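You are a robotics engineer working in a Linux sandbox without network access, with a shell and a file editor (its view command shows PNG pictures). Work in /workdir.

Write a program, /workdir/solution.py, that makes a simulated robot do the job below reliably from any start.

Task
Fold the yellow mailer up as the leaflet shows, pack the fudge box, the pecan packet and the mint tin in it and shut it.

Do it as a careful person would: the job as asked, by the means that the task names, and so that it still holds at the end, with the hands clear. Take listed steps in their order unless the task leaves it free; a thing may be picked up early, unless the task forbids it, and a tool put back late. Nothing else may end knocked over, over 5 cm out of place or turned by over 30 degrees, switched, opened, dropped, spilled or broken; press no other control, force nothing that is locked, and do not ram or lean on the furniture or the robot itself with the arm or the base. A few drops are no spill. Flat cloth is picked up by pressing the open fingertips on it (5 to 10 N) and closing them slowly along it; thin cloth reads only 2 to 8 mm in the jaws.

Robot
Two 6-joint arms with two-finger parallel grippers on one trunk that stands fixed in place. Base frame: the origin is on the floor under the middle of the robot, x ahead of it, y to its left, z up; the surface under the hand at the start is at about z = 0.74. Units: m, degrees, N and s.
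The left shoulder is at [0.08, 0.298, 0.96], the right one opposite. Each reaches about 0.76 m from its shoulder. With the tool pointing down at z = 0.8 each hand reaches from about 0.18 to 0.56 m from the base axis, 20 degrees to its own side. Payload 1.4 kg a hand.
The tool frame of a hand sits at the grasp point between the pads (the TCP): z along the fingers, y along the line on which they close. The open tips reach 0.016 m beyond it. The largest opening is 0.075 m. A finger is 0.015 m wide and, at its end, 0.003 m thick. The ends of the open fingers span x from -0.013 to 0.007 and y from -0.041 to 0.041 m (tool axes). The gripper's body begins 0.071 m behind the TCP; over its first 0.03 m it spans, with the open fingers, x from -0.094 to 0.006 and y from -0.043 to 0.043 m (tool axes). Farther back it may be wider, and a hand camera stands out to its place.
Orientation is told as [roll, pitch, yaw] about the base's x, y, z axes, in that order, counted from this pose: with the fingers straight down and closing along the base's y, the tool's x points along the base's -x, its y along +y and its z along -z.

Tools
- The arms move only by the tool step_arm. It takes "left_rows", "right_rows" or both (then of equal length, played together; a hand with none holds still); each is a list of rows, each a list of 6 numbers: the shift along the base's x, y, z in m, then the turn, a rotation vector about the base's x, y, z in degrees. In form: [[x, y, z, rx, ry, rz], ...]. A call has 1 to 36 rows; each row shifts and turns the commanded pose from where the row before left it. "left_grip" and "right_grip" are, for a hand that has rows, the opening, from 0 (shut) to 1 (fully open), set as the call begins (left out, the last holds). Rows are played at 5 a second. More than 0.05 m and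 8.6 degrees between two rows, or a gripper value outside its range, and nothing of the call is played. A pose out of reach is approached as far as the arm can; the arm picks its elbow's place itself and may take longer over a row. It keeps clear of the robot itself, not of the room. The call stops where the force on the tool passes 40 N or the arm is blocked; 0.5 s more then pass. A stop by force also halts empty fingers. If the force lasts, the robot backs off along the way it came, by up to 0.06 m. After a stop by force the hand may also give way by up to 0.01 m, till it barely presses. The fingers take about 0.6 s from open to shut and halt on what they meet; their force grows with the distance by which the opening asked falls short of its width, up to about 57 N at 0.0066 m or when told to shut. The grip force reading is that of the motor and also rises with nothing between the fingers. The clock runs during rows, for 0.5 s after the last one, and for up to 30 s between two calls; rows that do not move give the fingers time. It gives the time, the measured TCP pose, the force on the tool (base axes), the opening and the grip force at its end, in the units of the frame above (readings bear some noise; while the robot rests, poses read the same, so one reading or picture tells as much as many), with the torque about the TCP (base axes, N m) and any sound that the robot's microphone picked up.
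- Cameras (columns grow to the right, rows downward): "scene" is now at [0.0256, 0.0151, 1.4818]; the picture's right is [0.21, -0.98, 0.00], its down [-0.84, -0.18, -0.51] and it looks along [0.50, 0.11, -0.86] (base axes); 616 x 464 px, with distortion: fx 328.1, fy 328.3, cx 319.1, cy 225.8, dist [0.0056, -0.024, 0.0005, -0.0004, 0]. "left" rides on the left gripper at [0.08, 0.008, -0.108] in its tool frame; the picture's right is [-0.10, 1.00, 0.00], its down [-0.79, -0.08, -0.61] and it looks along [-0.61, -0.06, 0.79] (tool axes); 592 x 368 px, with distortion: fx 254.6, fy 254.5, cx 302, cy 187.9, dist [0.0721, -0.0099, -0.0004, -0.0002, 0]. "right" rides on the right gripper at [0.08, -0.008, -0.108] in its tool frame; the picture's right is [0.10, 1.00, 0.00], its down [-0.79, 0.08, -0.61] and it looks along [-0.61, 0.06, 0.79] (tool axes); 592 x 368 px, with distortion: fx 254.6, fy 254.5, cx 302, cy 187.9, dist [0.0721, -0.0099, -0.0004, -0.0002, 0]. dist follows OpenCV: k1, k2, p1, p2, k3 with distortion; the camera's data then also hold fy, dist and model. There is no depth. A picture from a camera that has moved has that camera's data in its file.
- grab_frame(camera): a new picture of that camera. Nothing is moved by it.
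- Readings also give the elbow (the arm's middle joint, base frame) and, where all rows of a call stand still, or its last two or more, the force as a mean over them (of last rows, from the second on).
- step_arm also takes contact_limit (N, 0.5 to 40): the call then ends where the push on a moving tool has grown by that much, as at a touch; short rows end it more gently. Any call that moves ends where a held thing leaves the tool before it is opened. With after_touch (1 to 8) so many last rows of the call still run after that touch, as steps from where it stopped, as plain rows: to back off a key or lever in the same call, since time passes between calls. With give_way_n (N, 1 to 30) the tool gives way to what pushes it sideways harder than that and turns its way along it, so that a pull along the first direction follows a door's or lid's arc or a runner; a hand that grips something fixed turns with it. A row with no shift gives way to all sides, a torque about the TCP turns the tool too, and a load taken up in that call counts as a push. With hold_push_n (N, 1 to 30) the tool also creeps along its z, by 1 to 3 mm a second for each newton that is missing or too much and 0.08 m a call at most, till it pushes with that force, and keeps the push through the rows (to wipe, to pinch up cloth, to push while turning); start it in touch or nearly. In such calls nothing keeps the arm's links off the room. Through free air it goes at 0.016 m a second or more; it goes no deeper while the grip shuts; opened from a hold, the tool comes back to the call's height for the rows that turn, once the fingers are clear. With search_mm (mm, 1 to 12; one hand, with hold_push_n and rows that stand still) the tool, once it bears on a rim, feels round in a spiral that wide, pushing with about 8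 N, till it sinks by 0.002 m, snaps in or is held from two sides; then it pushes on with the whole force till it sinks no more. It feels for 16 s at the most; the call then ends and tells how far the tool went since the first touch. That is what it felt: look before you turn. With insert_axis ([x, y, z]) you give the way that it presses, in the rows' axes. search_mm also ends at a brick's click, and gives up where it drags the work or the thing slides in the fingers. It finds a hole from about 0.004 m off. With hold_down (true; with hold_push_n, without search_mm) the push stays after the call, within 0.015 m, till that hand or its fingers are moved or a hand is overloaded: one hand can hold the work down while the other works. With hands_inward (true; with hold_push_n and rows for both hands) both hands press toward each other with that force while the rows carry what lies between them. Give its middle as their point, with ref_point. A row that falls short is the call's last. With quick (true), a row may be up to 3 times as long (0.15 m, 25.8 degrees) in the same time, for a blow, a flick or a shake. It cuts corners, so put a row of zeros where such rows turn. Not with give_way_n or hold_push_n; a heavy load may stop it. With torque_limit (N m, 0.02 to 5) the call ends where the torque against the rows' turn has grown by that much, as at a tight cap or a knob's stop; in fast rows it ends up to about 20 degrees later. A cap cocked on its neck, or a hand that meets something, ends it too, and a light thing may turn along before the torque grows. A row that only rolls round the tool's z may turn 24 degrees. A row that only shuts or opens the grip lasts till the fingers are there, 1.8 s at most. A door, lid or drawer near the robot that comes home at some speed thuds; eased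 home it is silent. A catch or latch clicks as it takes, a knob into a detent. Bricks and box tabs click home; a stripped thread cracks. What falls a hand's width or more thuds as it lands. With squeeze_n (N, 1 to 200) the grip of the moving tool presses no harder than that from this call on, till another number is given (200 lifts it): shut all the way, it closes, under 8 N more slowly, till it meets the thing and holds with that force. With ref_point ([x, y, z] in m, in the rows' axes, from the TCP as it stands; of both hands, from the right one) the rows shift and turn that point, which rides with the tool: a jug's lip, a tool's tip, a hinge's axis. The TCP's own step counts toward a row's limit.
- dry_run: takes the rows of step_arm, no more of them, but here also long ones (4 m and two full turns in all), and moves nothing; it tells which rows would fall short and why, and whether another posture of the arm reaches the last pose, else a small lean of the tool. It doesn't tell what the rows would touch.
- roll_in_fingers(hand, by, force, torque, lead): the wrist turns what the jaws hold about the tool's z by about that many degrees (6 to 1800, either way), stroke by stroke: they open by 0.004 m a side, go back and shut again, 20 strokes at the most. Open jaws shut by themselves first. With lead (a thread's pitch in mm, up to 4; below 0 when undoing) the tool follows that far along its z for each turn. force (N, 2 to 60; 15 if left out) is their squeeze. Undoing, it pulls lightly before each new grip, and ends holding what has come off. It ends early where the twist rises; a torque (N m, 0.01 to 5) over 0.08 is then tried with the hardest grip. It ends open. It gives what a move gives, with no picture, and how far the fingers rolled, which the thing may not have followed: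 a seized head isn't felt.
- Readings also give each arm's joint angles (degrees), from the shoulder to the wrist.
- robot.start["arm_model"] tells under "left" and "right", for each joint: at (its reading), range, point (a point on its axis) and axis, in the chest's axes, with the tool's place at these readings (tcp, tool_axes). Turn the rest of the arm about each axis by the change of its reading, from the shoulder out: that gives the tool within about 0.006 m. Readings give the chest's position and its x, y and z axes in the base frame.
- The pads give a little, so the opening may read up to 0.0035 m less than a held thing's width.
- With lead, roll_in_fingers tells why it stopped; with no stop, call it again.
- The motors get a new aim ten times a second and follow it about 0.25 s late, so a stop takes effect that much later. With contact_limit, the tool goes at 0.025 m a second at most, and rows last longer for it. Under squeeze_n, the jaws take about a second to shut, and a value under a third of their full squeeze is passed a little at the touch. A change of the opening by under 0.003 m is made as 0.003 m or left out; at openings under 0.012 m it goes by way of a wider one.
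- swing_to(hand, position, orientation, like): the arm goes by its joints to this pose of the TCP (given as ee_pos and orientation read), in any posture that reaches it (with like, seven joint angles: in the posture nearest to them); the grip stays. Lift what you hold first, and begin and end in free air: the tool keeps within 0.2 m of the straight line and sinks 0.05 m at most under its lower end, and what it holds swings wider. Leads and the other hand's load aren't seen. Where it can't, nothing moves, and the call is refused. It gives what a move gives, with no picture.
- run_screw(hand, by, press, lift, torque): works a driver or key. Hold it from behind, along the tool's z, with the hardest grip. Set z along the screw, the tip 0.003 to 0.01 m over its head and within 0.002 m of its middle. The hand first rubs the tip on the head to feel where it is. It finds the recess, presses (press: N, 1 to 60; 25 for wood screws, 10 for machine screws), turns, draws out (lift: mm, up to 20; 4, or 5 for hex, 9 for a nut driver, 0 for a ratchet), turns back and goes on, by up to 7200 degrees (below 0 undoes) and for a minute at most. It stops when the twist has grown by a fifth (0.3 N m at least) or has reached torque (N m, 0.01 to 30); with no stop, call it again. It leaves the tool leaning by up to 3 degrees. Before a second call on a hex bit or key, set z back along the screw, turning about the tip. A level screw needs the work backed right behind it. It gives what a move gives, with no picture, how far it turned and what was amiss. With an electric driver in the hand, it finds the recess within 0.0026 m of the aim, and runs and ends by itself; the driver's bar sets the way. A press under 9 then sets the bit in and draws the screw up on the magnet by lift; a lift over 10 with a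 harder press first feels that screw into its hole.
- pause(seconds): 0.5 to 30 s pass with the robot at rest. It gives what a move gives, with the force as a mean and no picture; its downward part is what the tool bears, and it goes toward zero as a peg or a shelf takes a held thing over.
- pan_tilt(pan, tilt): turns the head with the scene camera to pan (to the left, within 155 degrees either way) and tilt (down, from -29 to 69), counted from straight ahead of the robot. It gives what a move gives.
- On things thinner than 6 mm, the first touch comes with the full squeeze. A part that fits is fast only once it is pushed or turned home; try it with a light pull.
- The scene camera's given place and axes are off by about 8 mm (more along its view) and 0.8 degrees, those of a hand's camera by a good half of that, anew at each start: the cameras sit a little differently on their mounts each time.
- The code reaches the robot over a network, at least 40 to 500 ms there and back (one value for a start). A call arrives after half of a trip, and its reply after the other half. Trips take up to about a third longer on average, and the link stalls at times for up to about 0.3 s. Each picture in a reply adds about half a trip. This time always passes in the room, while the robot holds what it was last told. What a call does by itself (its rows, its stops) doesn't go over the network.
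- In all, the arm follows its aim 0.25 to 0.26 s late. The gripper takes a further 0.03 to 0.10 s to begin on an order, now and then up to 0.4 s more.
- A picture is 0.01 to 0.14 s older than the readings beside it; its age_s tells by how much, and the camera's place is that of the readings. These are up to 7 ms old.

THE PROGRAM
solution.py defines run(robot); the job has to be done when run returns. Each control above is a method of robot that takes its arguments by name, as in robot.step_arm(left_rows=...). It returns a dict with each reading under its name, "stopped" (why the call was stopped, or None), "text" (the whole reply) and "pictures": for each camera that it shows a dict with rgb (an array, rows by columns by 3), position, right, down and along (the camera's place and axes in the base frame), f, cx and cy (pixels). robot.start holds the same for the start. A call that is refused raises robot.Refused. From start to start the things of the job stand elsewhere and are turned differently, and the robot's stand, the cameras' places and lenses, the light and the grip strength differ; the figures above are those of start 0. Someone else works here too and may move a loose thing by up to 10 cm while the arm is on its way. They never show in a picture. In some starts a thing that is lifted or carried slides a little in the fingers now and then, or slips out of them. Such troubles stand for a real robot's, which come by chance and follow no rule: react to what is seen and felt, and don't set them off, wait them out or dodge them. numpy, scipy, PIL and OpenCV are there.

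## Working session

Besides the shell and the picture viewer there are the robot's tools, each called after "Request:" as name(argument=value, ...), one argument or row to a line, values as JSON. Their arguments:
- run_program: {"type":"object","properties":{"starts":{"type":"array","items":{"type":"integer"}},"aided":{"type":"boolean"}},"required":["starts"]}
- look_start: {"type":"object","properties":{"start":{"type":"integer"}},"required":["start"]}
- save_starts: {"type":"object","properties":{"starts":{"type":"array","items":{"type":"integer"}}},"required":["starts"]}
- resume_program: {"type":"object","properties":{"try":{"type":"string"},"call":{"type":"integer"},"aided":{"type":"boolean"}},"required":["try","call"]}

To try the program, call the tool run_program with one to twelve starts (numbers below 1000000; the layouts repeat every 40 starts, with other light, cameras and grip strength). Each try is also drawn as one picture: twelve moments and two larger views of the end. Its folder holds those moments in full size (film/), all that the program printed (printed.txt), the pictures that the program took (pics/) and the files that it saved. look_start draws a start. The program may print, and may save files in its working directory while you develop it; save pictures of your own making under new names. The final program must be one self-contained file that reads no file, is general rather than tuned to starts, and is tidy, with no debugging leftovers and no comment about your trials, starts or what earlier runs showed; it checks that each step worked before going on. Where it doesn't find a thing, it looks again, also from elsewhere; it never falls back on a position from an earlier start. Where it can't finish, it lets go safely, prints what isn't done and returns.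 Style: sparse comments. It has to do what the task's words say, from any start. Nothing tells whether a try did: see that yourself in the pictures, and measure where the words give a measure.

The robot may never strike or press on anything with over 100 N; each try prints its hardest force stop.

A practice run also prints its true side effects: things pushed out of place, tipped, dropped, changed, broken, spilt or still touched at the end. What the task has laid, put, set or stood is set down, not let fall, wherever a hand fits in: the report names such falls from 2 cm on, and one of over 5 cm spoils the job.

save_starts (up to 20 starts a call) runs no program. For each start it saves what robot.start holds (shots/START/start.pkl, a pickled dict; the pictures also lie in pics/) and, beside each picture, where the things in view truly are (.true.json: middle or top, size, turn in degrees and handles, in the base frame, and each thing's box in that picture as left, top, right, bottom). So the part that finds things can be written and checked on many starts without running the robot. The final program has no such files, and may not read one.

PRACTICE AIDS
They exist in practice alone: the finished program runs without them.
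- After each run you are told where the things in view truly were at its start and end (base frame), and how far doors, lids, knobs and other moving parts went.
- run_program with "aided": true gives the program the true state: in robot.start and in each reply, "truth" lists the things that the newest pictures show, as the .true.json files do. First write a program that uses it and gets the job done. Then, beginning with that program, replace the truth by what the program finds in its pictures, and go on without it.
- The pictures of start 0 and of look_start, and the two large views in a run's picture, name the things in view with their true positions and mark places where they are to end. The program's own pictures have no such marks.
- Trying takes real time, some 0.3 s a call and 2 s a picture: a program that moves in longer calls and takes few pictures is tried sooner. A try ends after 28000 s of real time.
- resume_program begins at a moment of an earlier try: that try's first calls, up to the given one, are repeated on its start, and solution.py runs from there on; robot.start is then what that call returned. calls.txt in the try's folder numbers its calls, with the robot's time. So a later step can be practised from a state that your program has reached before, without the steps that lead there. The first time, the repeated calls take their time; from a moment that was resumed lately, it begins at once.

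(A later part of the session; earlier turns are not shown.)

Request:
run_program(
  starts=[4011,5000,5001,5003,5008,5016,5028,5031,5032,5034,5035,5037],
  aided=true,
)

```text
start 4011: the program ran to its end; ended at 1166 s after 621 calls; force stops 0; side effects: none; picture: runs/139_start4011/film.png
truly, at the start (base frame, m): yellow mailer middle [0.362, -0.248, 0.741], turned -30.0 degrees; fudge box middle [0.251, 0.009, 0.749], turned -111.0 degrees; yellow mailer inside top [0.364, -0.245, 0.743], turned -30.0 degrees; pecan packet middle [0.229, 0.19, 0.748], turned -83.0 degrees; mint tin middle [0.195, -0.486, 0.748], turned 102.0 degrees; yellow mailer left back ear middle [0.306, -0.117, 0.741], turned to 0.0 degrees (shut 90.0, open 0.0); yellow mailer left lid wing middle [0.356, -0.047, 0.741], turned to 0.0 degrees (shut 90.0, open 0.0); yellow mailer left inner wall middle [0.191, -0.149, 0.741], turned to 0.0 degrees (shut 90.0, open 0.0); yellow mailer left wall top middle [0.222, -0.167, 0.741], turned to 0.0 degrees (shut 90.0, open 0.0); yellow mailer left outer wall middle [0.253, -0.185, 0.741], turned to -0.0 degrees (shut 90.0, open 0.0); yellow mailer front wall middle [0.318, -0.323, 0.741], turned to 0.0 degrees (shut 90.0, open 0.0); yellow mailer left front ear middle [0.22, -0.265, 0.741], turned to -0.0 degrees (shut 90.0, open 0.0); yellow mailer right front ear middle [0.417, -0.379, 0.741], turned to -0.0 degrees (shut 90.0, open 0.0); yellow mailer back wall middle [0.405, -0.173, 0.741], turned to -0.0 degrees (shut 90.0, open 0.0); yellow mailer lid middle [0.448, -0.1, 0.741], turned to -0.0 degrees (shut 90.0, open 0.0); yellow mailer tuck flap middle [0.488, -0.029, 0.741], turned to -0.0 degrees (shut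 90.0, open 0.0)
truly, at the end (base frame, m): yellow mailer middle [0.434, -0.001, 0.741], turned -87.0 degrees; pecan packet middle [0.443, -0.004, 0.769], turned 2.0 degrees
truly, parts that move: yellow mailer left back ear turns from 90 (shut) to 0 (open) degrees: 0 at the start, -5.9 to 145.1 on the way, 89.5 at the end; yellow mailer left lid wing turns from 90 (shut) to 0 (open) degrees: 0 at the start, -13.9 to 103.9 on the way, 88.4 at the end; yellow mailer left inner wall turns from 90 (shut) to 0 (open) degrees: 0 at the start, 0 to 109.4 on the way, 86.6 at the end; yellow mailer left wall top turns from 90 (shut) to 0 (open) degrees: 0 at the start, -2.9 to 99.1 on the way, 92.8 at the end; yellow mailer left outer wall turns from 90 (shut) to 0 (open) degrees: -0 at the start, -0.3 to 90.4 on the way, 89.6 at the end; yellow mailer front wall turns from 90 (shut) to 0 (open) degrees: 0 at the start, 0 to 140.8 on the way, 89.3 at the end; yellow mailer left front ear turns from 90 (shut) to 0 (open) degrees: -0 at the start, -8.4 to 148.3 on the way, 89.5 at the end; yellow mailer right front ear turns from 90 (shut) to 0 (open) degrees: -0 at the start, -5.8 to 148.1 on the way, 89.5 at the end
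DIGEST
[131] 236s TROUBLE raise_wall the edge of the front was not caught lead>take>span | M[0.363, -0.249, 0.742] y-30 t0 F=6 
[621] 1166s END 15:33:24 15:58:07 | M[0.434, -0.001, 0.741] y-87 t0

start 5000: the program ran to its end; ended at 996 s after 581 calls; force stops 0; side effects: none; picture: runs/139_start5000/film.png
truly, at the start (base frame, m): yellow mailer middle [0.4, 0.108, 0.741], turned -89.0 degrees; fudge box middle [0.301, 0.407, 0.749], turned -158.0 degrees; yellow mailer inside top [0.404, 0.108, 0.743], turned -89.0 degrees; pecan packet middle [0.553, 0.327, 0.748], turned -106.0 degrees; mint tin middle [0.438, -0.321, 0.748], turned 178.0 degrees; yellow mailer right front ear middle [0.317, -0.007, 0.741], turned to -0.0 degrees (shut 90.0, open 0.0); yellow mailer front wall middle [0.314, 0.106, 0.741], turned to 0.0 degrees (shut 90.0, open 0.0); yellow mailer right outer wall middle [0.402, -0.018, 0.741], turned to -0.0 degrees (shut 90.0, open 0.0); yellow mailer right wall top middle [0.403, -0.054, 0.741], turned to 0.0 degrees (shut 90.0, open 0.0); yellow mailer left front ear middle [0.313, 0.22, 0.741], turned to -0.0 degrees (shut 90.0, open 0.0); yellow mailer right inner wall middle [0.403, -0.089, 0.741], turned to 0.0 degrees (shut 90.0, open 0.0); yellow mailer left outer wall middle [0.398, 0.234, 0.741], turned to -0.0 degrees (shut 90.0, open 0.0); yellow mailer left wall top middle [0.398, 0.27, 0.741], turned to 0.0 degrees (shut 90.0, open 0.0); yellow mailer left inner wall middle [0.397, 0.305, 0.741], turned to 0.0 degrees (shut 90.0, open 0.0); yellow mailer right back ear middle [0.487, -0.004, 0.741], turned to 0.0 degrees (shut 90.0, open 0.0); yellow mailer left back ear middle [0.483, 0.223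, 0.741], turned to 0.0 degrees (shut 90.0, open 0.0)
truly, at the end (base frame, m): yellow mailer middle [0.427, -0.005, 0.741], turned -90.0 degrees; pecan packet middle [0.428, -0.007, 0.769], turned 0.0 degrees
truly, parts that move: yellow mailer right front ear turns from 90 (shut) to 0 (open) degrees: -0 at the start, -18.3 to 148.8 on the way, 89.5 at the end; yellow mailer front wall turns from 90 (shut) to 0 (open) degrees: 0 at the start, 0 to 140.2 on the way, 89.3 at the end; yellow mailer right outer wall turns from 90 (shut) to 0 (open) degrees: -0 at the start, -1.5 to 90.4 on the way, 89.6 at the end; yellow mailer right wall top turns from 90 (shut) to 0 (open) degrees: 0 at the start, -3.8 to 99.3 on the way, 89.6 at the end; yellow mailer left front ear turns from 90 (shut) to 0 (open) degrees: -0 at the start, -5.2 to 147.9 on the way, 89.5 at the end; yellow mailer right inner wall turns from 90 (shut) to 0 (open) degrees: 0 at the start, 0 to 110.9 on the way, 89.8 at the end; yellow mailer left outer wall turns from 90 (shut) to 0 (open) degrees: -0 at the start, -1.8 to 90.4 on the way, 89.6 at the end; yellow mailer left wall top turns from 90 (shut) to 0 (open) degrees: 0 at the start, -3.8 to 98.9 on the way, 92.3 at the end
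DIGEST
[581] 996s END 15:33:20 15:56:26 | M[0.427, -0.005, 0.741] y-90 t0

start 5001: the program ran to its end; ended at 979 s after 566 calls; force stops 0; side effects: none; picture: runs/139_start5001/film.png
truly, at the start (base frame, m): yellow mailer middle [0.518, -0.126, 0.741], turned 66.0 degrees; fudge box middle [0.485, 0.358, 0.749], turned -81.0 degrees; yellow mailer inside top [0.514, -0.124, 0.743], turned 66.0 degrees; pecan packet middle [0.347, 0.251, 0.748], turned -152.0 degrees; mint tin middle [0.363, -0.247, 0.748], turned -28.0 degrees; yellow mailer right lid wing middle [0.403, 0.04, 0.741], turned to 0.0 degrees (shut 90.0, open 0.0); yellow mailer tuck flap middle [0.287, -0.025, 0.741], turned to -0.0 degrees (shut 90.0, open 0.0); yellow mailer left lid wing middle [0.319, -0.154, 0.741], turned to 0.0 degrees (shut 90.0, open 0.0); yellow mailer lid middle [0.361, -0.057, 0.741], turned to -0.0 degrees (shut 90.0, open 0.0); yellow mailer right back ear middle [0.486, 0.013, 0.741], turned to 0.0 degrees (shut 90.0, open 0.0); yellow mailer left back ear middle [0.395, -0.196, 0.741], turned to 0.0 degrees (shut 90.0, open 0.0); yellow mailer back wall middle [0.439, -0.091, 0.741], turned to -0.0 degrees (shut 90.0, open 0.0); yellow mailer left outer wall middle [0.468, -0.241, 0.741], turned to -0.0 degrees (shut 90.0, open 0.0); yellow mailer left wall top middle [0.453, -0.274, 0.741], turned to 0.0 degrees (shut 90.0, open 0.0); yellow mailer left inner wall middle [0.439, -0.306, 0.741], turned to 0.0 degrees (shut 90.0, open 0.0); yellow mailer right wall top middle [0.583, 0.023, 0.741], turned to 0.0 degrees (shut 90.0, open 0.0)
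truly, at the end (base frame, m): yellow mailer middle [0.461, 0.002, 0.741], turned -87.0 degrees; pecan packet middle [0.469, -0.004, 0.769], turned -177.0 degrees
truly, parts that move: yellow mailer right lid wing turns from 90 (shut) to 0 (open) degrees: 0 at the start, -0.7 to 93.8 on the way, 89 at the end; yellow mailer tuck flap turns from 90 (shut) to 0 (open) degrees: -0 at the start, -0 to 119.3 on the way, 88.1 at the end; yellow mailer left lid wing turns from 90 (shut) to 0 (open) degrees: 0 at the start, -13.5 to 103.8 on the way, 88.4 at the end; yellow mailer lid turns from 90 (shut) to 0 (open) degrees: -0 at the start, -1.7 to 91.5 on the way, 91.5 at the end; yellow mailer right back ear turns from 90 (shut) to 0 (open) degrees: 0 at the start, -5 to 142.3 on the way, 89.5 at the end; yellow mailer left back ear turns from 90 (shut) to 0 (open) degrees: 0 at the start, -4.9 to 148 on the way, 89.5 at the end; yellow mailer back wall turns from 90 (shut) to 0 (open) degrees: -0 at the start, -0.3 to 139.7 on the way, 91 at the end; yellow mailer left outer wall turns from 90 (shut) to 0 (open) degrees: -0 at the start, -0.4 to 90.5 on the way, 89.6 at the end
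DIGEST
[566] 979s END 15:33:27 15:56:42 | M[0.461, 0.002, 0.741] y-87 t0

start 5003: the program ran to its end; ended at 1212 s after 570 calls; force stops 0; side effects: none; picture: runs/139_start5003/film.png
truly, at the start (base frame, m): yellow mailer middle [0.41, -0.002, 0.741], turned -82.0 degrees; fudge box middle [0.449, 0.353, 0.749], turned -135.0 degrees; yellow mailer inside top [0.414, -0.002, 0.743], turned -82.0 degrees; pecan packet middle [0.5, 0.255, 0.748], turned 175.0 degrees; mint tin middle [0.437, -0.379, 0.748], turned 167.0 degrees; yellow mailer left wall top middle [0.386, 0.158, 0.741], turned to 0.0 degrees (shut 90.0, open 0.0); yellow mailer right front ear middle [0.342, -0.127, 0.741], turned to -0.0 degrees (shut 90.0, open 0.0); yellow mailer left inner wall middle [0.381, 0.193, 0.741], turned to 0.0 degrees (shut 90.0, open 0.0); yellow mailer left outer wall middle [0.391, 0.122, 0.741], turned to -0.0 degrees (shut 90.0, open 0.0); yellow mailer left front ear middle [0.309, 0.098, 0.741], turned to -0.0 degrees (shut 90.0, open 0.0); yellow mailer front wall middle [0.324, -0.015, 0.741], turned to 0.0 degrees (shut 90.0, open 0.0); yellow mailer right outer wall middle [0.428, -0.127, 0.741], turned to -0.0 degrees (shut 90.0, open 0.0); yellow mailer left back ear middle [0.477, 0.123, 0.741], turned to 0.0 degrees (shut 90.0, open 0.0); yellow mailer right wall top middle [0.433, -0.162, 0.741], turned to 0.0 degrees (shut 90.0, open 0.0); yellow mailer right inner wall middle [0.439, -0.197, 0.741], turned to 0.0 degrees (shut 90.0, open 0.0); yellow mailer right back ear middle [0.511, -0.102, 0.741], turned to 0.0 degrees (shut 90.0, open 0.0)
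truly, at the end (base frame, m): yellow mailer middle [0.446, 0.012, 0.741], turned -86.0 degrees; pecan packet middle [0.446, 0.01, 0.769], turned -176.0 degrees
truly, parts that move: yellow mailer left wall top turns from 90 (shut) to 0 (open) degrees: 0 at the start, -4.3 to 99.1 on the way, 93.2 at the end; yellow mailer right front ear turns from 90 (shut) to 0 (open) degrees: -0 at the start, -7.3 to 142.7 on the way, 89.5 at the end; yellow mailer left inner wall turns from 90 (shut) to 0 (open) degrees: 0 at the start, 0 to 104.9 on the way, 86.1 at the end; yellow mailer left outer wall turns from 90 (shut) to 0 (open) degrees: -0 at the start, -3.1 to 90.5 on the way, 89.6 at the end; yellow mailer left front ear turns from 90 (shut) to 0 (open) degrees: -0 at the start, -5.7 to 147.9 on the way, 89.5 at the end; yellow mailer front wall turns from 90 (shut) to 0 (open) degrees: 0 at the start, -0.2 to 140.7 on the way, 89.3 at the end; yellow mailer right outer wall turns from 90 (shut) to 0 (open) degrees: -0 at the start, -0.9 to 90.4 on the way, 89.6 at the end; yellow mailer left back ear turns from 90 (shut) to 0 (open) degrees: 0 at the start, -5.1 to 149 on the way, 89.5 at the end
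DIGEST
[211] see q0.96 err(-2.7,-8.1,-2.1) 
[570] 1212s END 15:33:52 15:58:07 | M[0.446, 0.012, 0.741] y-86 t0

start 5008: the program ran to its end; ended at 1065 s after 539 calls; force stops 0; side effects: none; picture: runs/139_start5008/film.png
truly, at the start (base frame, m): yellow mailer middle [0.411, 0.033, 0.741], turned 174.0 degrees; fudge box middle [0.244, 0.453, 0.749], turned -79.0 degrees; yellow mailer inside top [0.41, 0.029, 0.743], turned 174.0 degrees; pecan packet middle [0.563, 0.25, 0.748], turned -90.0 degrees; mint tin middle [0.238, -0.258, 0.748], turned 81.0 degrees; yellow mailer right back ear middle [0.288, -0.04, 0.741], turned to 0.0 degrees (shut 90.0, open 0.0); yellow mailer right outer wall middle [0.286, 0.046, 0.741], turned to -0.0 degrees (shut 90.0, open 0.0); yellow mailer right lid wing middle [0.287, -0.126, 0.741], turned to 0.0 degrees (shut 90.0, open 0.0); yellow mailer right wall top middle [0.25, 0.05, 0.741], turned to 0.0 degrees (shut 90.0, open 0.0); yellow mailer right inner wall middle [0.215, 0.054, 0.741], turned to 0.0 degrees (shut 90.0, open 0.0); yellow mailer back wall middle [0.401, -0.054, 0.741], turned to -0.0 degrees (shut 90.0, open 0.0); yellow mailer lid middle [0.392, -0.138, 0.741], turned to -0.0 degrees (shut 90.0, open 0.0); yellow mailer right front ear middle [0.307, 0.13, 0.741], turned to -0.0 degrees (shut 90.0, open 0.0); yellow mailer front wall middle [0.42, 0.118, 0.741], turned to 0.0 degrees (shut 90.0, open 0.0); yellow mailer tuck flap middle [0.383, -0.219, 0.741], turned to -0.0 degrees (shut 90.0, open 0.0); yellow mailer left back ear middle [0.515, -0.064, 0.741], turned to 0.0 degrees (shut 90.0, open 0.0)
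truly, at the end (base frame, m): yellow mailer middle [0.433, 0.003, 0.741], turned -88.0 degrees; pecan packet middle [0.436, -0.001, 0.769], turned -178.0 degrees; mint tin middle [0.445, 0.009, 0.786], turned 2.0 degrees
truly, parts that move: yellow mailer right back ear turns from 90 (shut) to 0 (open) degrees: 0 at the start, -8.2 to 145.1 on the way, 89.5 at the end; yellow mailer right outer wall turns from 90 (shut) to 0 (open) degrees: -0 at the start, -4.9 to 90.5 on the way, 89.6 at the end; yellow mailer right lid wing turns from 90 (shut) to 0 (open) degrees: 0 at the start, 0 to 95.3 on the way, 89.1 at the end; yellow mailer right wall top turns from 90 (shut) to 0 (open) degrees: 0 at the start, -1.9 to 98.4 on the way, 91 at the end; yellow mailer right inner wall turns from 90 (shut) to 0 (open) degrees: 0 at the start, -0.1 to 111.4 on the way, 88.4 at the end; yellow mailer back wall turns from 90 (shut) to 0 (open) degrees: -0 at the start, -0.2 to 140.3 on the way, 91.1 at the end; yellow mailer lid turns from 90 (shut) to 0 (open) degrees: -0 at the start, -1.4 to 91.5 on the way, 91.5 at the end; yellow mailer right front ear turns from 90 (shut) to 0 (open) degrees: -0 at the start, -7.7 to 147.7 on the way, 89.5 at the end
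DIGEST
[539] 1065s END 15:33:55 15:56:56 | M[0.433, 0.003, 0.741] y-88 t0

start 5016: the program ran to its end; ended at 1026 s after 598 calls; force stops 0; side effects: none; picture: runs/139_start5016/film.png
truly, at the start (base frame, m): yellow mailer middle [0.435, 0.135, 0.741], turned -106.0 degrees; fudge box middle [0.362, 0.515, 0.749], turned 42.0 degrees; yellow mailer inside top [0.439, 0.134, 0.743], turned -106.0 degrees; pecan packet middle [0.305, 0.357, 0.748], turned 73.0 degrees; mint tin middle [0.465, -0.201, 0.748], turned 70.0 degrees; yellow mailer right front ear middle [0.323, 0.049, 0.741], turned to -0.0 degrees (shut 90.0, open 0.0); yellow mailer left front ear middle [0.384, 0.268, 0.741], turned to -0.0 degrees (shut 90.0, open 0.0); yellow mailer right wall top middle [0.392, -0.021, 0.741], turned to 0.0 degrees (shut 90.0, open 0.0); yellow mailer right inner wall middle [0.382, -0.055, 0.741], turned to 0.0 degrees (shut 90.0, open 0.0); yellow mailer right outer wall middle [0.401, 0.014, 0.741], turned to -0.0 degrees (shut 90.0, open 0.0); yellow mailer left inner wall middle [0.488, 0.325, 0.741], turned to 0.0 degrees (shut 90.0, open 0.0); yellow mailer front wall middle [0.352, 0.158, 0.741], turned to 0.0 degrees (shut 90.0, open 0.0); yellow mailer left wall top middle [0.479, 0.291, 0.741], turned to 0.0 degrees (shut 90.0, open 0.0); yellow mailer left outer wall middle [0.469, 0.257, 0.741], turned to -0.0 degrees (shut 90.0, open 0.0); yellow mailer right back ear middle [0.487, 0.003, 0.741], turned to 0.0 degrees (shut 90.0, open 0.0); yellow mailer back wall middle [0.519, 0.112, 0.741], turned to -0.0 degrees (shut 90.0, open 0.0)
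truly, at the end (base frame, m): yellow mailer middle [0.448, 0.026, 0.741], turned -83.0 degrees; pecan packet middle [0.455, 0.026, 0.769], turned 7.0 degrees; mint tin middle [0.456, 0.034, 0.786], turned 8.0 degrees
truly, parts that move: yellow mailer right front ear turns from 90 (shut) to 0 (open) degrees: -0 at the start, -5.3 to 145.7 on the way, 89.5 at the end; yellow mailer left front ear turns from 90 (shut) to 0 (open) degrees: -0 at the start, -12.3 to 143.6 on the way, 89.5 at the end; yellow mailer right wall top turns from 90 (shut) to 0 (open) degrees: 0 at the start, -2.7 to 99.2 on the way, 92.8 at the end; yellow mailer right inner wall turns from 90 (shut) to 0 (open) degrees: 0 at the start, -0.1 to 108.1 on the way, 86.6 at the end; yellow mailer right outer wall turns from 90 (shut) to 0 (open) degrees: -0 at the start, -2.2 to 90.4 on the way, 89.6 at the end; yellow mailer left inner wall turns from 90 (shut) to 0 (open) degrees: 0 at the start, 0 to 108.3 on the way, 87.2 at the end; yellow mailer front wall turns from 90 (shut) to 0 (open) degrees: 0 at the start, -1 to 140.4 on the way, 89.3 at the end; yellow mailer left wall top turns from 90 (shut) to 0 (open) degrees: 0 at the start, -3.6 to 99 on the way, 92.2 at the end
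DIGEST
[147] 249s TROUBLE raise_wall the left front ear is not in the fingers take>pinch>check_hold | M[0.426, 0.098, 0.742] y63 t0 lfe=19 lbe=1 
[160] 268s TROUBLE raise_wall the left front ear is not in the fingers take>pinch>check_hold | M[0.433, 0.128, 0.742] y69 t0 lfe=16 lbe=1 
[598] 1026s END 15:33:24 15:56:28 | M[0.448, 0.026, 0.741] y-83 t0

start 5028: the program ran to its end; ended at 996 s after 560 calls; force stops 0; side effects: none; picture: runs/139_start5028/film.png
truly, at the start (base frame, m): yellow mailer middle [0.444, 0.045, 0.741], turned -99.0 degrees; fudge box middle [0.411, 0.362, 0.749], turned 95.0 degrees; yellow mailer inside top [0.448, 0.045, 0.743], turned -99.0 degrees; pecan packet middle [0.518, 0.404, 0.748], turned -178.0 degrees; mint tin middle [0.578, -0.207, 0.748], turned 43.0 degrees; yellow mailer right inner wall middle [0.412, -0.149, 0.741], turned to 0.0 degrees (shut 90.0, open 0.0); yellow mailer right wall top middle [0.418, -0.115, 0.741], turned to 0.0 degrees (shut 90.0, open 0.0); yellow mailer right outer wall middle [0.424, -0.079, 0.741], turned to -0.0 degrees (shut 90.0, open 0.0)
truly, at the end (base frame, m): yellow mailer middle [0.448, 0.001, 0.741], turned -90.0 degrees; pecan packet middle [0.449, 0.004, 0.769], turned 180.0 degrees
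truly, parts that move: yellow mailer right inner wall turns from 90 (shut) to 0 (open) degrees: 0 at the start, 0 to 106.2 on the way, 88 at the end; yellow mailer right wall top turns from 90 (shut) to 0 (open) degrees: 0 at the start, -3.7 to 99.3 on the way, 91.3 at the end; yellow mailer right outer wall turns from 90 (shut) to 0 (open) degrees: -0 at the start, -2.7 to 90.4 on the way, 89.6 at the end; yellow mailer left front ear turns from 90 (shut) to 0 (open) degrees: -0 at the start, -7.2 to 150.2 on the way, 89.5 at the end; yellow mailer left inner wall turns from 90 (shut) to 0 (open) degrees: 0 at the start, 0 to 110.8 on the way, 87.2 at the end; yellow mailer left wall top turns from 90 (shut) to 0 (open) degrees: 0 at the start, -3.4 to 99.1 on the way, 92.2 at the end; yellow mailer front wall turns from 90 (shut) to 0 (open) degrees: 0 at the start, -0.8 to 141 on the way, 89.3 at the end; yellow mailer left outer wall turns from 90 (shut) to 0 (open) degrees: -0 at the start, -2 to 90.4 on the way, 89.6 at the end
DIGEST
[560] 996s END 15:34:00 15:55:24 | M[0.448, 0.001, 0.741] y-90 t0

start 5031: the program ran to its end; ended at 1030 s after 580 calls; force stops 1, the hardest at 40 N; side effects: none; picture: runs/139_start5031/film.png
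truly, at the start (base frame, m): yellow mailer middle [0.411, -0.088, 0.741], turned -34.0 degrees; fudge box middle [0.389, 0.365, 0.749], turned -44.0 degrees; yellow mailer inside top [0.413, -0.085, 0.743], turned -34.0 degrees; pecan packet middle [0.529, 0.25, 0.748], turned 66.0 degrees; mint tin middle [0.291, -0.432, 0.748], turned 22.0 degrees; yellow mailer left back ear middle [0.363, 0.046, 0.741], turned to 0.0 degrees (shut 90.0, open 0.0); yellow mailer left lid wing middle [0.418, 0.113, 0.741], turned to 0.0 degrees (shut 90.0, open 0.0); yellow mailer left wall top middle [0.276, 0.002, 0.741], turned to -0.0 degrees (shut 90.0, open 0.0); yellow mailer left inner wall middle [0.247, 0.021, 0.741], turned to 0.0 degrees (shut 90.0, open 0.0); yellow mailer left outer wall middle [0.306, -0.018, 0.741], turned to -0.0 degrees (shut 90.0, open 0.0); yellow mailer front wall middle [0.363, -0.16, 0.741], turned to 0.0 degrees (shut 90.0, open 0.0); yellow mailer left front ear middle [0.269, -0.096, 0.741], turned to -0.0 degrees (shut 90.0, open 0.0); yellow mailer back wall middle [0.459, -0.016, 0.741], turned to -0.0 degrees (shut 90.0, open 0.0); yellow mailer lid middle [0.506, 0.054, 0.741], turned to -0.0 degrees (shut 90.0, open 0.0); yellow mailer right front ear middle [0.458, -0.222, 0.741], turned to -0.0 degrees (shut 90.0, open 0.0); yellow mailer tuck flap middle [0.551, 0.122, 0.741], turned to -0.0 degrees (shut 90.0, open 0.0)
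truly, at the end (base frame, m): yellow mailer middle [0.461, -0.001, 0.741], turned -88.0 degrees; pecan packet middle [0.46, -0.006, 0.769], turned 1.0 degrees
truly, parts that move: yellow mailer left back ear turns from 90 (shut) to 0 (open) degrees: 0 at the start, -5.6 to 144.6 on the way, 89.5 at the end; yellow mailer left lid wing turns from 90 (shut) to 0 (open) degrees: 0 at the start, -18 to 101.2 on the way, 89.1 at the end; yellow mailer left wall top turns from 90 (shut) to 0 (open) degrees: -0 at the start, -2.6 to 98.8 on the way, 92.1 at the end; yellow mailer left inner wall turns from 90 (shut) to 0 (open) degrees: 0 at the start, -0.1 to 110.9 on the way, 87.3 at the end; yellow mailer left outer wall turns from 90 (shut) to 0 (open) degrees: -0 at the start, -1.9 to 90.4 on the way, 89.6 at the end; yellow mailer front wall turns from 90 (shut) to 0 (open) degrees: 0 at the start, 0 to 140.2 on the way, 89.3 at the end; yellow mailer left front ear turns from 90 (shut) to 0 (open) degrees: -0 at the start, -5.2 to 149.1 on the way, 89.5 at the end; yellow mailer back wall turns from 90 (shut) to 0 (open) degrees: -0 at the start, -0.9 to 139.9 on the way, 91 at the end
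DIGEST
[88] 157s TROUBLE raise_wall stopped in row 8 (left hand): the force on the tool passed its limit at 40 N (the readings are from after the stop); the commanded pose is no
[388] 718s TROUBLE pack the fudge box is not where it was lay_in>fetch>pick | M[0.463, -0.004, 0.741] y-90 t0 F=89 B=90 lfe=90 lbe=90 lo=89.6 lt=92.3 li=87.0 lw=-5 
[580] 1030s END 15:33:56 15:56:31 | M[0.461, -0.001, 0.741] y-88 t0

start 5032: the program ran to its end; ended at 201 s after 127 calls; force stops 0; side effects: none; picture: runs/139_start5032/film.png
truly, at the start (base frame, m): yellow mailer middle [0.394, -0.039, 0.741], turned 177.0 degrees; fudge box middle [0.26, 0.371, 0.749], turned -93.0 degrees; yellow mailer inside top [0.394, -0.043, 0.743], turned 177.0 degrees; pecan packet middle [0.261, 0.215, 0.748], turned -78.0 degrees; mint tin middle [0.225, -0.301, 0.748], turned 100.0 degrees; yellow mailer right back ear middle [0.276, -0.117, 0.741], turned to 0.0 degrees (shut 90.0, open 0.0); yellow mailer back wall middle [0.389, -0.125, 0.741], turned to -0.0 degrees (shut 90.0, open 0.0); yellow mailer right outer wall middle [0.268, -0.032, 0.741], turned to -0.0 degrees (shut 90.0, open 0.0); yellow mailer right lid wing middle [0.279, -0.204, 0.741], turned to 0.0 degrees (shut 90.0, open 0.0); yellow mailer right wall top middle [0.232, -0.03, 0.741], turned to 0.0 degrees (shut 90.0, open 0.0); yellow mailer lid middle [0.385, -0.21, 0.741], turned to -0.0 degrees (shut 90.0, open 0.0); yellow mailer right inner wall middle [0.197, -0.028, 0.741], turned to 0.0 degrees (shut 90.0, open 0.0); yellow mailer right front ear middle [0.285, 0.053, 0.741], turned to -0.0 degrees (shut 90.0, open 0.0); yellow mailer front wall middle [0.399, 0.047, 0.741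], turned to 0.0 degrees (shut 90.0, open 0.0); yellow mailer left back ear middle [0.503, -0.13, 0.741], turned to 0.0 degrees (shut 90.0, open 0.0); yellow mailer tuck flap middle [0.38, -0.291, 0.741], turned to -0.0 degrees (shut 90.0, open 0.0)
truly, at the end (base frame, m): yellow mailer middle [0.394, -0.039, 0.741], turned 177.0 degrees; fudge box middle [0.26, 0.371, 0.749], turned -93.0 degrees; yellow mailer inside top [0.394, -0.043, 0.743], turned 177.0 degrees; pecan packet middle [0.199, 0.146, 0.748], turned -76.0 degrees; mint tin middle [0.225, -0.301, 0.748], turned 100.0 degrees; yellow mailer tuck flap middle [0.38, -0.291, 0.741], turned to -0.0 degrees (shut 90.0, open 0.0); yellow mailer right lid wing middle [0.279, -0.204, 0.741], turned to 0.0 degrees (shut 90.0, open 0.0); yellow mailer lid middle [0.385, -0.21, 0.741], turned to -0.0 degrees (shut 90.0, open 0.0); yellow mailer right back ear middle [0.276, -0.117, 0.741], turned to 0.0 degrees (shut 90.0, open 0.0); yellow mailer left lid wing middle [0.49, -0.216, 0.741], turned to 0.0 degrees (shut 90.0, open 0.0)
truly, parts that move: yellow mailer right back ear turns from 90 (shut) to 0 (open) degrees: 0 at the start, 0 to 0 on the way, 0 at the end; yellow mailer back wall turns from 90 (shut) to 0 (open) degrees: -0 at the start, -0 to -0 on the way, -0 at the end; yellow mailer right outer wall turns from 90 (shut) to 0 (open) degrees: -0 at the start, -0 to -0 on the way, -0 at the end; yellow mailer right lid wing turns from 90 (shut) to 0 (open) degrees: 0 at the start, 0 to 0 on the way, 0 at the end; yellow mailer right wall top turns from 90 (shut) to 0 (open) degrees: 0 at the start, 0 to 0 on the way, 0 at the end; yellow mailer lid turns from 90 (shut) to 0 (open) degrees: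 -0 at the start, -0 to -0 on the way, -0 at the end; yellow mailer right inner wall turns from 90 (shut) to 0 (open) degrees: 0 at the start, 0 to 0 on the way, 0 at the end; yellow mailer right front ear turns from 90 (shut) to 0 (open) degrees: -0 at the start, -0 to -0 on the way, -0 at the end
DIGEST
[77] 135s TROUBLE clear_table the left hand cannot reach [0.198 0.148 0.757] park>rake>draw>hover>swing>posture | M[0.394, -0.039, 0.741] y177 t0 
[87] 148s TROUBLE clear_table the left hand cannot reach [0.198 0.148 0.757] park>rake>draw>hover>swing>posture | M[0.394, -0.039, 0.741] y177 t0 
[97] 161s TROUBLE clear_table the left hand cannot reach [0.197 0.148 0.757] park>rake>draw>hover>swing>posture | M[0.394, -0.039, 0.741] y177 t0 
[107] 174s TROUBLE clear_table the left hand cannot reach [0.198 0.148 0.757] park>rake>draw>hover>swing>posture | M[0.394, -0.039, 0.741] y177 t0 
[117] 187s TROUBLE clear_table the left hand cannot reach [0.198 0.149 0.757] park>rake>draw>hover>swing>posture | M[0.394, -0.039, 0.741] y177 t0 
[127] 199s TROUBLE clear_table the left hand cannot reach [0.198 0.148 0.757] park>rake>draw>hover>swing>posture | M[0.394, -0.039, 0.741] y177 t0 
[127] FAILED OutOfReach('the left hand cannot reach [0.198 0.148 0.757]')
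[127] 199s END 15:32:58 15:36:50 | M[0.394, -0.039, 0.741] y177 t0

start 5034: the program ran to its end; ended at 1027 s after 577 calls; force stops 0; side effects: none; picture: runs/139_start5034/film.png
truly, at the start (base frame, m): yellow mailer middle [0.385, -0.069, 0.741], turned -119.0 degrees; fudge box middle [0.289, 0.291, 0.749], turned 147.0 degrees; yellow mailer inside top [0.388, -0.071, 0.743], turned -119.0 degrees; pecan packet middle [0.575, 0.189, 0.748], turned 48.0 degrees; mint tin middle [0.362, -0.341, 0.748], turned 41.0 degrees; yellow mailer left front ear middle [0.366, 0.071, 0.741], turned to -0.0 degrees (shut 90.0, open 0.0); yellow mailer front wall middle [0.31, -0.027, 0.741], turned to 0.0 degrees (shut 90.0, open 0.0); yellow mailer left outer wall middle [0.446, 0.041, 0.741], turned to -0.0 degrees (shut 90.0, open 0.0); yellow mailer left wall top middle [0.464, 0.072, 0.741], turned to 0.0 degrees (shut 90.0, open 0.0); yellow mailer left inner wall middle [0.481, 0.103, 0.741], turned to 0.0 degrees (shut 90.0, open 0.0); yellow mailer right outer wall middle [0.324, -0.179, 0.741], turned to -0.0 degrees (shut 90.0, open 0.0); yellow mailer right front ear middle [0.255, -0.127, 0.741], turned to -0.0 degrees (shut 90.0, open 0.0); yellow mailer right wall top middle [0.306, -0.211, 0.741], turned to 0.0 degrees (shut 90.0, open 0.0); yellow mailer right inner wall middle [0.289, -0.242, 0.741], turned to 0.0 degrees (shut 90.0, open 0.0); yellow mailer right back ear middle [0.404, -0.21, 0.741], turned to 0.0 degrees (shut 90.0, open 0.0); yellow mailer left back ear middle [0.515, -0.011, 0.741], turned to 0.0 degrees (shut 90.0, open 0.0)
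truly, at the end (base frame, m): yellow mailer middle [0.44, -0.009, 0.741], turned -89.0 degrees; pecan packet middle [0.45, -0.01, 0.769], turned -180.0 degrees; mint tin middle [0.445, -0.005, 0.786], turned 2.0 degrees
truly, parts that move: yellow mailer left front ear turns from 90 (shut) to 0 (open) degrees: -0 at the start, -5.6 to 150.4 on the way, 89.5 at the end; yellow mailer front wall turns from 90 (shut) to 0 (open) degrees: 0 at the start, 0 to 140.6 on the way, 89.3 at the end; yellow mailer left outer wall turns from 90 (shut) to 0 (open) degrees: -0 at the start, -2.1 to 90.4 on the way, 89.6 at the end; yellow mailer left wall top turns from 90 (shut) to 0 (open) degrees: 0 at the start, -3.1 to 99.3 on the way, 92.5 at the end; yellow mailer left inner wall turns from 90 (shut) to 0 (open) degrees: 0 at the start, -0.1 to 111.9 on the way, 86.9 at the end; yellow mailer right outer wall turns from 90 (shut) to 0 (open) degrees: -0 at the start, -2.4 to 90.4 on the way, 89.6 at the end; yellow mailer right front ear turns from 90 (shut) to 0 (open) degrees: -0 at the start, -7.8 to 149.3 on the way, 89.5 at the end; yellow mailer right wall top turns from 90 (shut) to 0 (open) degrees: 0 at the start, -3.8 to 99.1 on the way, 92.8 at the end
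DIGEST
[52] 89s TROUBLE clear_table the pecan packet is not in the fingers park>fetch>pick>check_load | M[0.385, -0.069, 0.741] y-119 t0 
[577] 1027s END 15:32:55 15:56:36 | M[0.44, -0.009, 0.741] y-89 t0

start 5035: the program ran to its end; ended at 1076 s after 605 calls; force stops 0; side effects: none; picture: runs/139_start5035/film.png
truly, at the start (base frame, m): yellow mailer middle [0.41, 0.08, 0.741], turned -88.0 degrees; fudge box middle [0.642, 0.264, 0.749], turned -66.0 degrees; yellow mailer inside top [0.414, 0.08, 0.743], turned -88.0 degrees; pecan packet middle [0.545, 0.286, 0.748], turned -91.0 degrees; mint tin middle [0.579, -0.119, 0.748], turned 179.0 degrees; yellow mailer right front ear middle [0.33, -0.038, 0.741], turned to -0.0 degrees (shut 90.0, open 0.0); yellow mailer right wall top middle [0.417, -0.082, 0.741], turned to 0.0 degrees (shut 90.0, open 0.0); yellow mailer right outer wall middle [0.415, -0.046, 0.741], turned to -0.0 degrees (shut 90.0, open 0.0); yellow mailer right inner wall middle [0.418, -0.117, 0.741], turned to 0.0 degrees (shut 90.0, open 0.0); yellow mailer front wall middle [0.324, 0.076, 0.741], turned to 0.0 degrees (shut 90.0, open 0.0); yellow mailer right back ear middle [0.5, -0.03, 0.741], turned to 0.0 degrees (shut 90.0, open 0.0); yellow mailer left front ear middle [0.32, 0.19, 0.741], turned to -0.0 degrees (shut 90.0, open 0.0); yellow mailer left outer wall middle [0.405, 0.206, 0.741], turned to -0.0 degrees (shut 90.0, open 0.0); yellow mailer left wall top middle [0.403, 0.241, 0.741], turned to 0.0 degrees (shut 90.0, open 0.0); yellow mailer back wall middle [0.497, 0.083, 0.741], turned to -0.0 degrees (shut 90.0, open 0.0); yellow mailer left inner wall middle [0.402, 0.277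, 0.741], turned to 0.0 degrees (shut 90.0, open 0.0)
truly, at the end (base frame, m): yellow mailer middle [0.444, -0.002, 0.741], turned -90.0 degrees; pecan packet middle [0.44, -0.003, 0.769], turned 179.0 degrees
truly, parts that move: yellow mailer right front ear turns from 90 (shut) to 0 (open) degrees: -0 at the start, -5.1 to 152.4 on the way, 89.5 at the end; yellow mailer right wall top turns from 90 (shut) to 0 (open) degrees: 0 at the start, -3.4 to 99.2 on the way, 92.8 at the end; yellow mailer right outer wall turns from 90 (shut) to 0 (open) degrees: -0 at the start, -2.3 to 90.5 on the way, 89.6 at the end; yellow mailer right inner wall turns from 90 (shut) to 0 (open) degrees: 0 at the start, 0 to 107.5 on the way, 86.6 at the end; yellow mailer front wall turns from 90 (shut) to 0 (open) degrees: 0 at the start, 0 to 140.3 on the way, 89.3 at the end; yellow mailer right back ear turns from 90 (shut) to 0 (open) degrees: 0 at the start, -4.9 to 145.6 on the way, 89.5 at the end; yellow mailer left front ear turns from 90 (shut) to 0 (open) degrees: -0 at the start, -18.6 to 148.8 on the way, 89.5 at the end; yellow mailer left outer wall turns from 90 (shut) to 0 (open) degrees: -0 at the start, -0.4 to 90.5 on the way, 89.6 at the end
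DIGEST
[52] 87s TROUBLE clear_table the mint tin is not in the fingers park>fetch>pick>check_load | M[0.41, 0.08, 0.741] y-88 t0 
[605] 1076s END 15:32:55 15:57:13 | M[0.444, -0.002, 0.741] y-90 t0

start 5037: the program ran to its end; ended at 1230 s after 595 calls; force stops 0; side effects: none; picture: runs/139_start5037/film.png
truly, at the start (base frame, m): yellow mailer middle [0.409, -0.063, 0.741], turned -36.0 degrees; fudge box middle [0.309, 0.221, 0.749], turned -5.0 degrees; yellow mailer inside top [0.412, -0.059, 0.743], turned -36.0 degrees; pecan packet middle [0.458, 0.267, 0.748], turned -72.0 degrees; mint tin middle [0.281, -0.329, 0.748], turned 77.0 degrees; yellow mailer front wall middle [0.358, -0.132, 0.741], turned to 0.0 degrees (shut 90.0, open 0.0); yellow mailer right front ear middle [0.451, -0.198, 0.741], turned to -0.0 degrees (shut 90.0, open 0.0); yellow mailer left front ear middle [0.267, -0.064, 0.741], turned to -0.0 degrees (shut 90.0, open 0.0); yellow mailer right outer wall middle [0.511, -0.137, 0.741], turned to -0.0 degrees (shut 90.0, open 0.0); yellow mailer left back ear middle [0.368, 0.073, 0.741], turned to 0.0 degrees (shut 90.0, open 0.0); yellow mailer left inner wall middle [0.25, 0.054, 0.741], turned to 0.0 degrees (shut 90.0, open 0.0); yellow mailer left wall top middle [0.279, 0.033, 0.741], turned to -0.0 degrees (shut 90.0, open 0.0); yellow mailer right wall top middle [0.54, -0.158, 0.741], turned to 0.0 degrees (shut 90.0, open 0.0); yellow mailer left outer wall middle [0.308, 0.012, 0.741], turned to -0.0 degrees (shut 90.0, open 0.0); yellow mailer left lid wing middle [0.425, 0.138, 0.741], turned to 0.0 degrees (shut 90.0, open 0.0); yellow mailer right inner wall middle [0.568, -0.179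, 0.741], turned to 0.0 degrees (shut 90.0, open 0.0)
truly, at the end (base frame, m): yellow mailer middle [0.436, 0.019, 0.741], turned -83.0 degrees; pecan packet middle [0.441, 0.016, 0.769], turned 5.0 degrees
truly, parts that move: yellow mailer front wall turns from 90 (shut) to 0 (open) degrees: 0 at the start, -1 to 140.9 on the way, 89.3 at the end; yellow mailer right front ear turns from 90 (shut) to 0 (open) degrees: -0 at the start, -5.7 to 149.8 on the way, 89.5 at the end; yellow mailer left front ear turns from 90 (shut) to 0 (open) degrees: -0 at the start, -13.9 to 152.1 on the way, 89.5 at the end; yellow mailer right outer wall turns from 90 (shut) to 0 (open) degrees: -0 at the start, -2.5 to 90.5 on the way, 89.6 at the end; yellow mailer left back ear turns from 90 (shut) to 0 (open) degrees: 0 at the start, -5.8 to 145.2 on the way, 89.5 at the end; yellow mailer left inner wall turns from 90 (shut) to 0 (open) degrees: 0 at the start, -0.1 to 110.8 on the way, 87 at the end; yellow mailer left wall top turns from 90 (shut) to 0 (open) degrees: -0 at the start, -3.3 to 99.2 on the way, 92.3 at the end; yellow mailer right wall top turns from 90 (shut) to 0 (open) degrees: 0 at the start, -3.1 to 98.9 on the way, 87.3 at the end
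DIGEST
[149] 305s TROUBLE raise_wall the left front ear is not in the fingers take>pinch>check_hold | M[0.421, 0.115, 0.742] y64 t0 lfe=14 lbe=47 
[595] 1230s END 15:32:55 15:58:45 | M[0.436, 0.019, 0.741] y-83 t0
```

```bash
cd /workdir; cp tmp/final_134.py solution.py; sed -n 1,200p runs/139_start5032/dbg.txt | cut -c1-200 | grep -v "^ *File\|^    " | head -70
```

```text
[1] 1s STEP survey
[36] 75s SURVEY gauge [5.33 0.59 0.  ] [0.29] foot [ 0.66 -0.05  0.63  0.33]
[36] 75s STEP clear_table
[37] see q0.98 err(-0.1,-0.0,-0.0) moved 0/-0  | M[0.394, -0.039, 0.741] y177 t0 
[38] item fudge box 2.14 [0.263 0.373] 88 err[-0.  2.] 1 tilt 0
[38] item pecan packet 2.34 [0.266 0.216] 102 err[1. 1.] 0 tilt 0
[38] item mint tin 1.81 [ 0.233 -0.303] 100 err[ 1. -2.] 0 tilt 0
  <39> every row is in reach
  <40> every row is in reach
  <41> every row is in reach
  <42> every row is in reach
  <43> every row is in reach
[47] item pecan packet 2.84 [0.263 0.215] 102 err[-2.  0.] 0 tilt 0
[48] follow [-3  2  1] l[152 -249 45] e[-3 2 1] F[0 0 2] w75.0/0  | M[0.394, -0.039, 0.741] y177 t0 
[49] follow [-1  1  1] l[149 -248 35] e[-4 3 2] F[0 -1 1] w75.0/0  | M[0.394, -0.039, 0.741] y177 t0 
[50] follow [0 0 0] l[148 -246 28] e[-3 2 1] F[0 -1 0] w75.0/0  | M[0.394, -0.039, 0.741] y177 t0 
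[51] follow [-1  1  0] l[149 -247 6] e[-4 3 2] F[-1 1 1] w75.0/0  | M[0.394, -0.039, 0.741] y177 t0 
[52] grip l[149 -247 4] e[-3 2 3] F[-1 0 1] w0.0/0  | M[0.394, -0.039, 0.741] y177 t0 
[52] 101s TROUBLE clear_table the pecan packet is not in the fingers park>fetch>pick>check_load
[59] see q0.98 err(-0.1,0.0,-0.0) moved 0/-0  | M[0.394, -0.039, 0.741] y177 t0 
[59] 112s STEP clear_table
[60] see q0.98 err(-0.1,0.0,-0.0) moved 0/0  | M[0.394, -0.039, 0.741] y177 t0 
[61] item fudge box 2.14 [0.263 0.373] 86 err[-0.  2.] -1 tilt 0
[61] item pecan packet -0.00 [ 0.125 -0.624] -10 err[ -78. -770.] 66 tilt 0
[61] item mint tin 1.80 [ 0.233 -0.303] 100 err[ 1. -2.] 0 tilt 0
[65] item pecan packet 2.12 [0.198 0.148] 106 err[-5.  2.] 2 tilt 0
  <66> every row is in reach
  <67> every row is in reach
[67] 122s draw -1.6 1
[67] 122s TROUBLE clear_table the left hand cannot reach [0.198 0.148 0.757] park>rake>draw>hover>swing>posture
[69] see q0.98 err(-0.0,0.0,-0.0) moved 0/-0  | M[0.394, -0.039, 0.741] y177 t0 
[69] 125s STEP clear_table
[70] see q0.98 err(-0.0,0.0,-0.0) moved 0/0  | M[0.394, -0.039, 0.741] y177 t0 
[71] item fudge box 2.14 [0.263 0.373] 86 err[-0.  2.] -1 tilt 0
[71] item pecan packet -0.00 [ 0.125 -0.624] -10 err[ -78. -770.] 66 tilt 0
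[71] item mint tin 1.80 [ 0.233 -0.303] 100 err[ 1. -2.] 0 tilt 0
[75] item pecan packet 2.06 [0.198 0.148] 106 err[-5.  2.] 2 tilt 0
  <76> every row is in reach
  <77> every row is in reach
[77] 135s draw -1.6 1
[77] 135s TROUBLE clear_table the left hand cannot reach [0.198 0.148 0.757] park>rake>draw>hover>swing>posture
[79] see q0.98 err(-0.0,0.0,-0.0) moved 0/-0  | M[0.394, -0.039, 0.741] y177 t0 
[79] 138s STEP clear_table
[80] see q0.98 err(-0.1,0.0,-0.0) moved 0/-0  | M[0.394, -0.039, 0.741] y177 t0 
[81] item fudge box 2.14 [0.263 0.373] 86 err[-0.  2.] -1 tilt 0
[81] item pecan packet -0.00 [ 0.125 -0.624] -10 err[ -78. -770.] 66 tilt 0
[81] item mint tin 1.79 [ 0.233 -0.303] 100 err[ 1. -2.] 0 tilt 0
[85] item pecan packet 2.00 [0.198 0.148] 106 err[-5.  2.] 2 tilt 0
  <86> every row is in reach
  <87> every row is in reach
[87] 148s draw -1.6 1
[87] 148s TROUBLE clear_table the left hand cannot reach [0.198 0.148 0.757] park>rake>draw>hover>swing>posture
[89] see q0.98 err(-0.0,-0.0,-0.0) moved 0/0  | M[0.394, -0.039, 0.741] y177 t0 
[89] 151s STEP clear_table
[90] see q0.98 err(-0.1,0.0,-0.0) moved 0/0  | M[0.394, -0.039, 0.741] y177 t0 
[91] item fudge box 2.14 [0.263 0.373] 86 err[-0.  2.] -1 tilt 0
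[91] item pecan packet -0.00 [ 0.125 -0.624] -10 err[ -78. -770.] 66 tilt 0
[91] item mint tin 1.81 [ 0.233 -0.303] 100 err[ 1. -2.] 0 tilt 0
[95] item pecan packet 1.94 [0.197 0.148] 106 err[-6.  2.] 2 tilt 0
  <96> every row is in reach
  <97> every row is in reach
[97] 161s draw -1.6 1
[97] 161s TROUBLE clear_table the left hand cannot reach [0.197 0.148 0.757] park>rake>draw>hover>swing>posture
[99] see q0.98 err(-0.1,0.0,-0.0) moved 0/-0  | M[0.394, -0.039, 0.741] y177 t0 
[99] 164s STEP clear_table
[100] see q0.98 err(-0.1,-0.0,-0.0) moved 0/0  | M[0.394, -0.039, 0.741] y177 t0 
[101] item fudge box 2.13 [0.263 0.373] 86 err[-0.  2.] -1 tilt 0
[101] item pecan packet -0.00 [ 0.125 -0.624] -10 err[ -78. -770.] 66 tilt 0
[101] item mint tin 1.81 [ 0.233 -0.303] 100 err[ 1. -2.] 0 tilt 0
[105] item pecan packet 2.03 [0.198 0.148] 106 err[-5.  2.] 2 tilt 0
```

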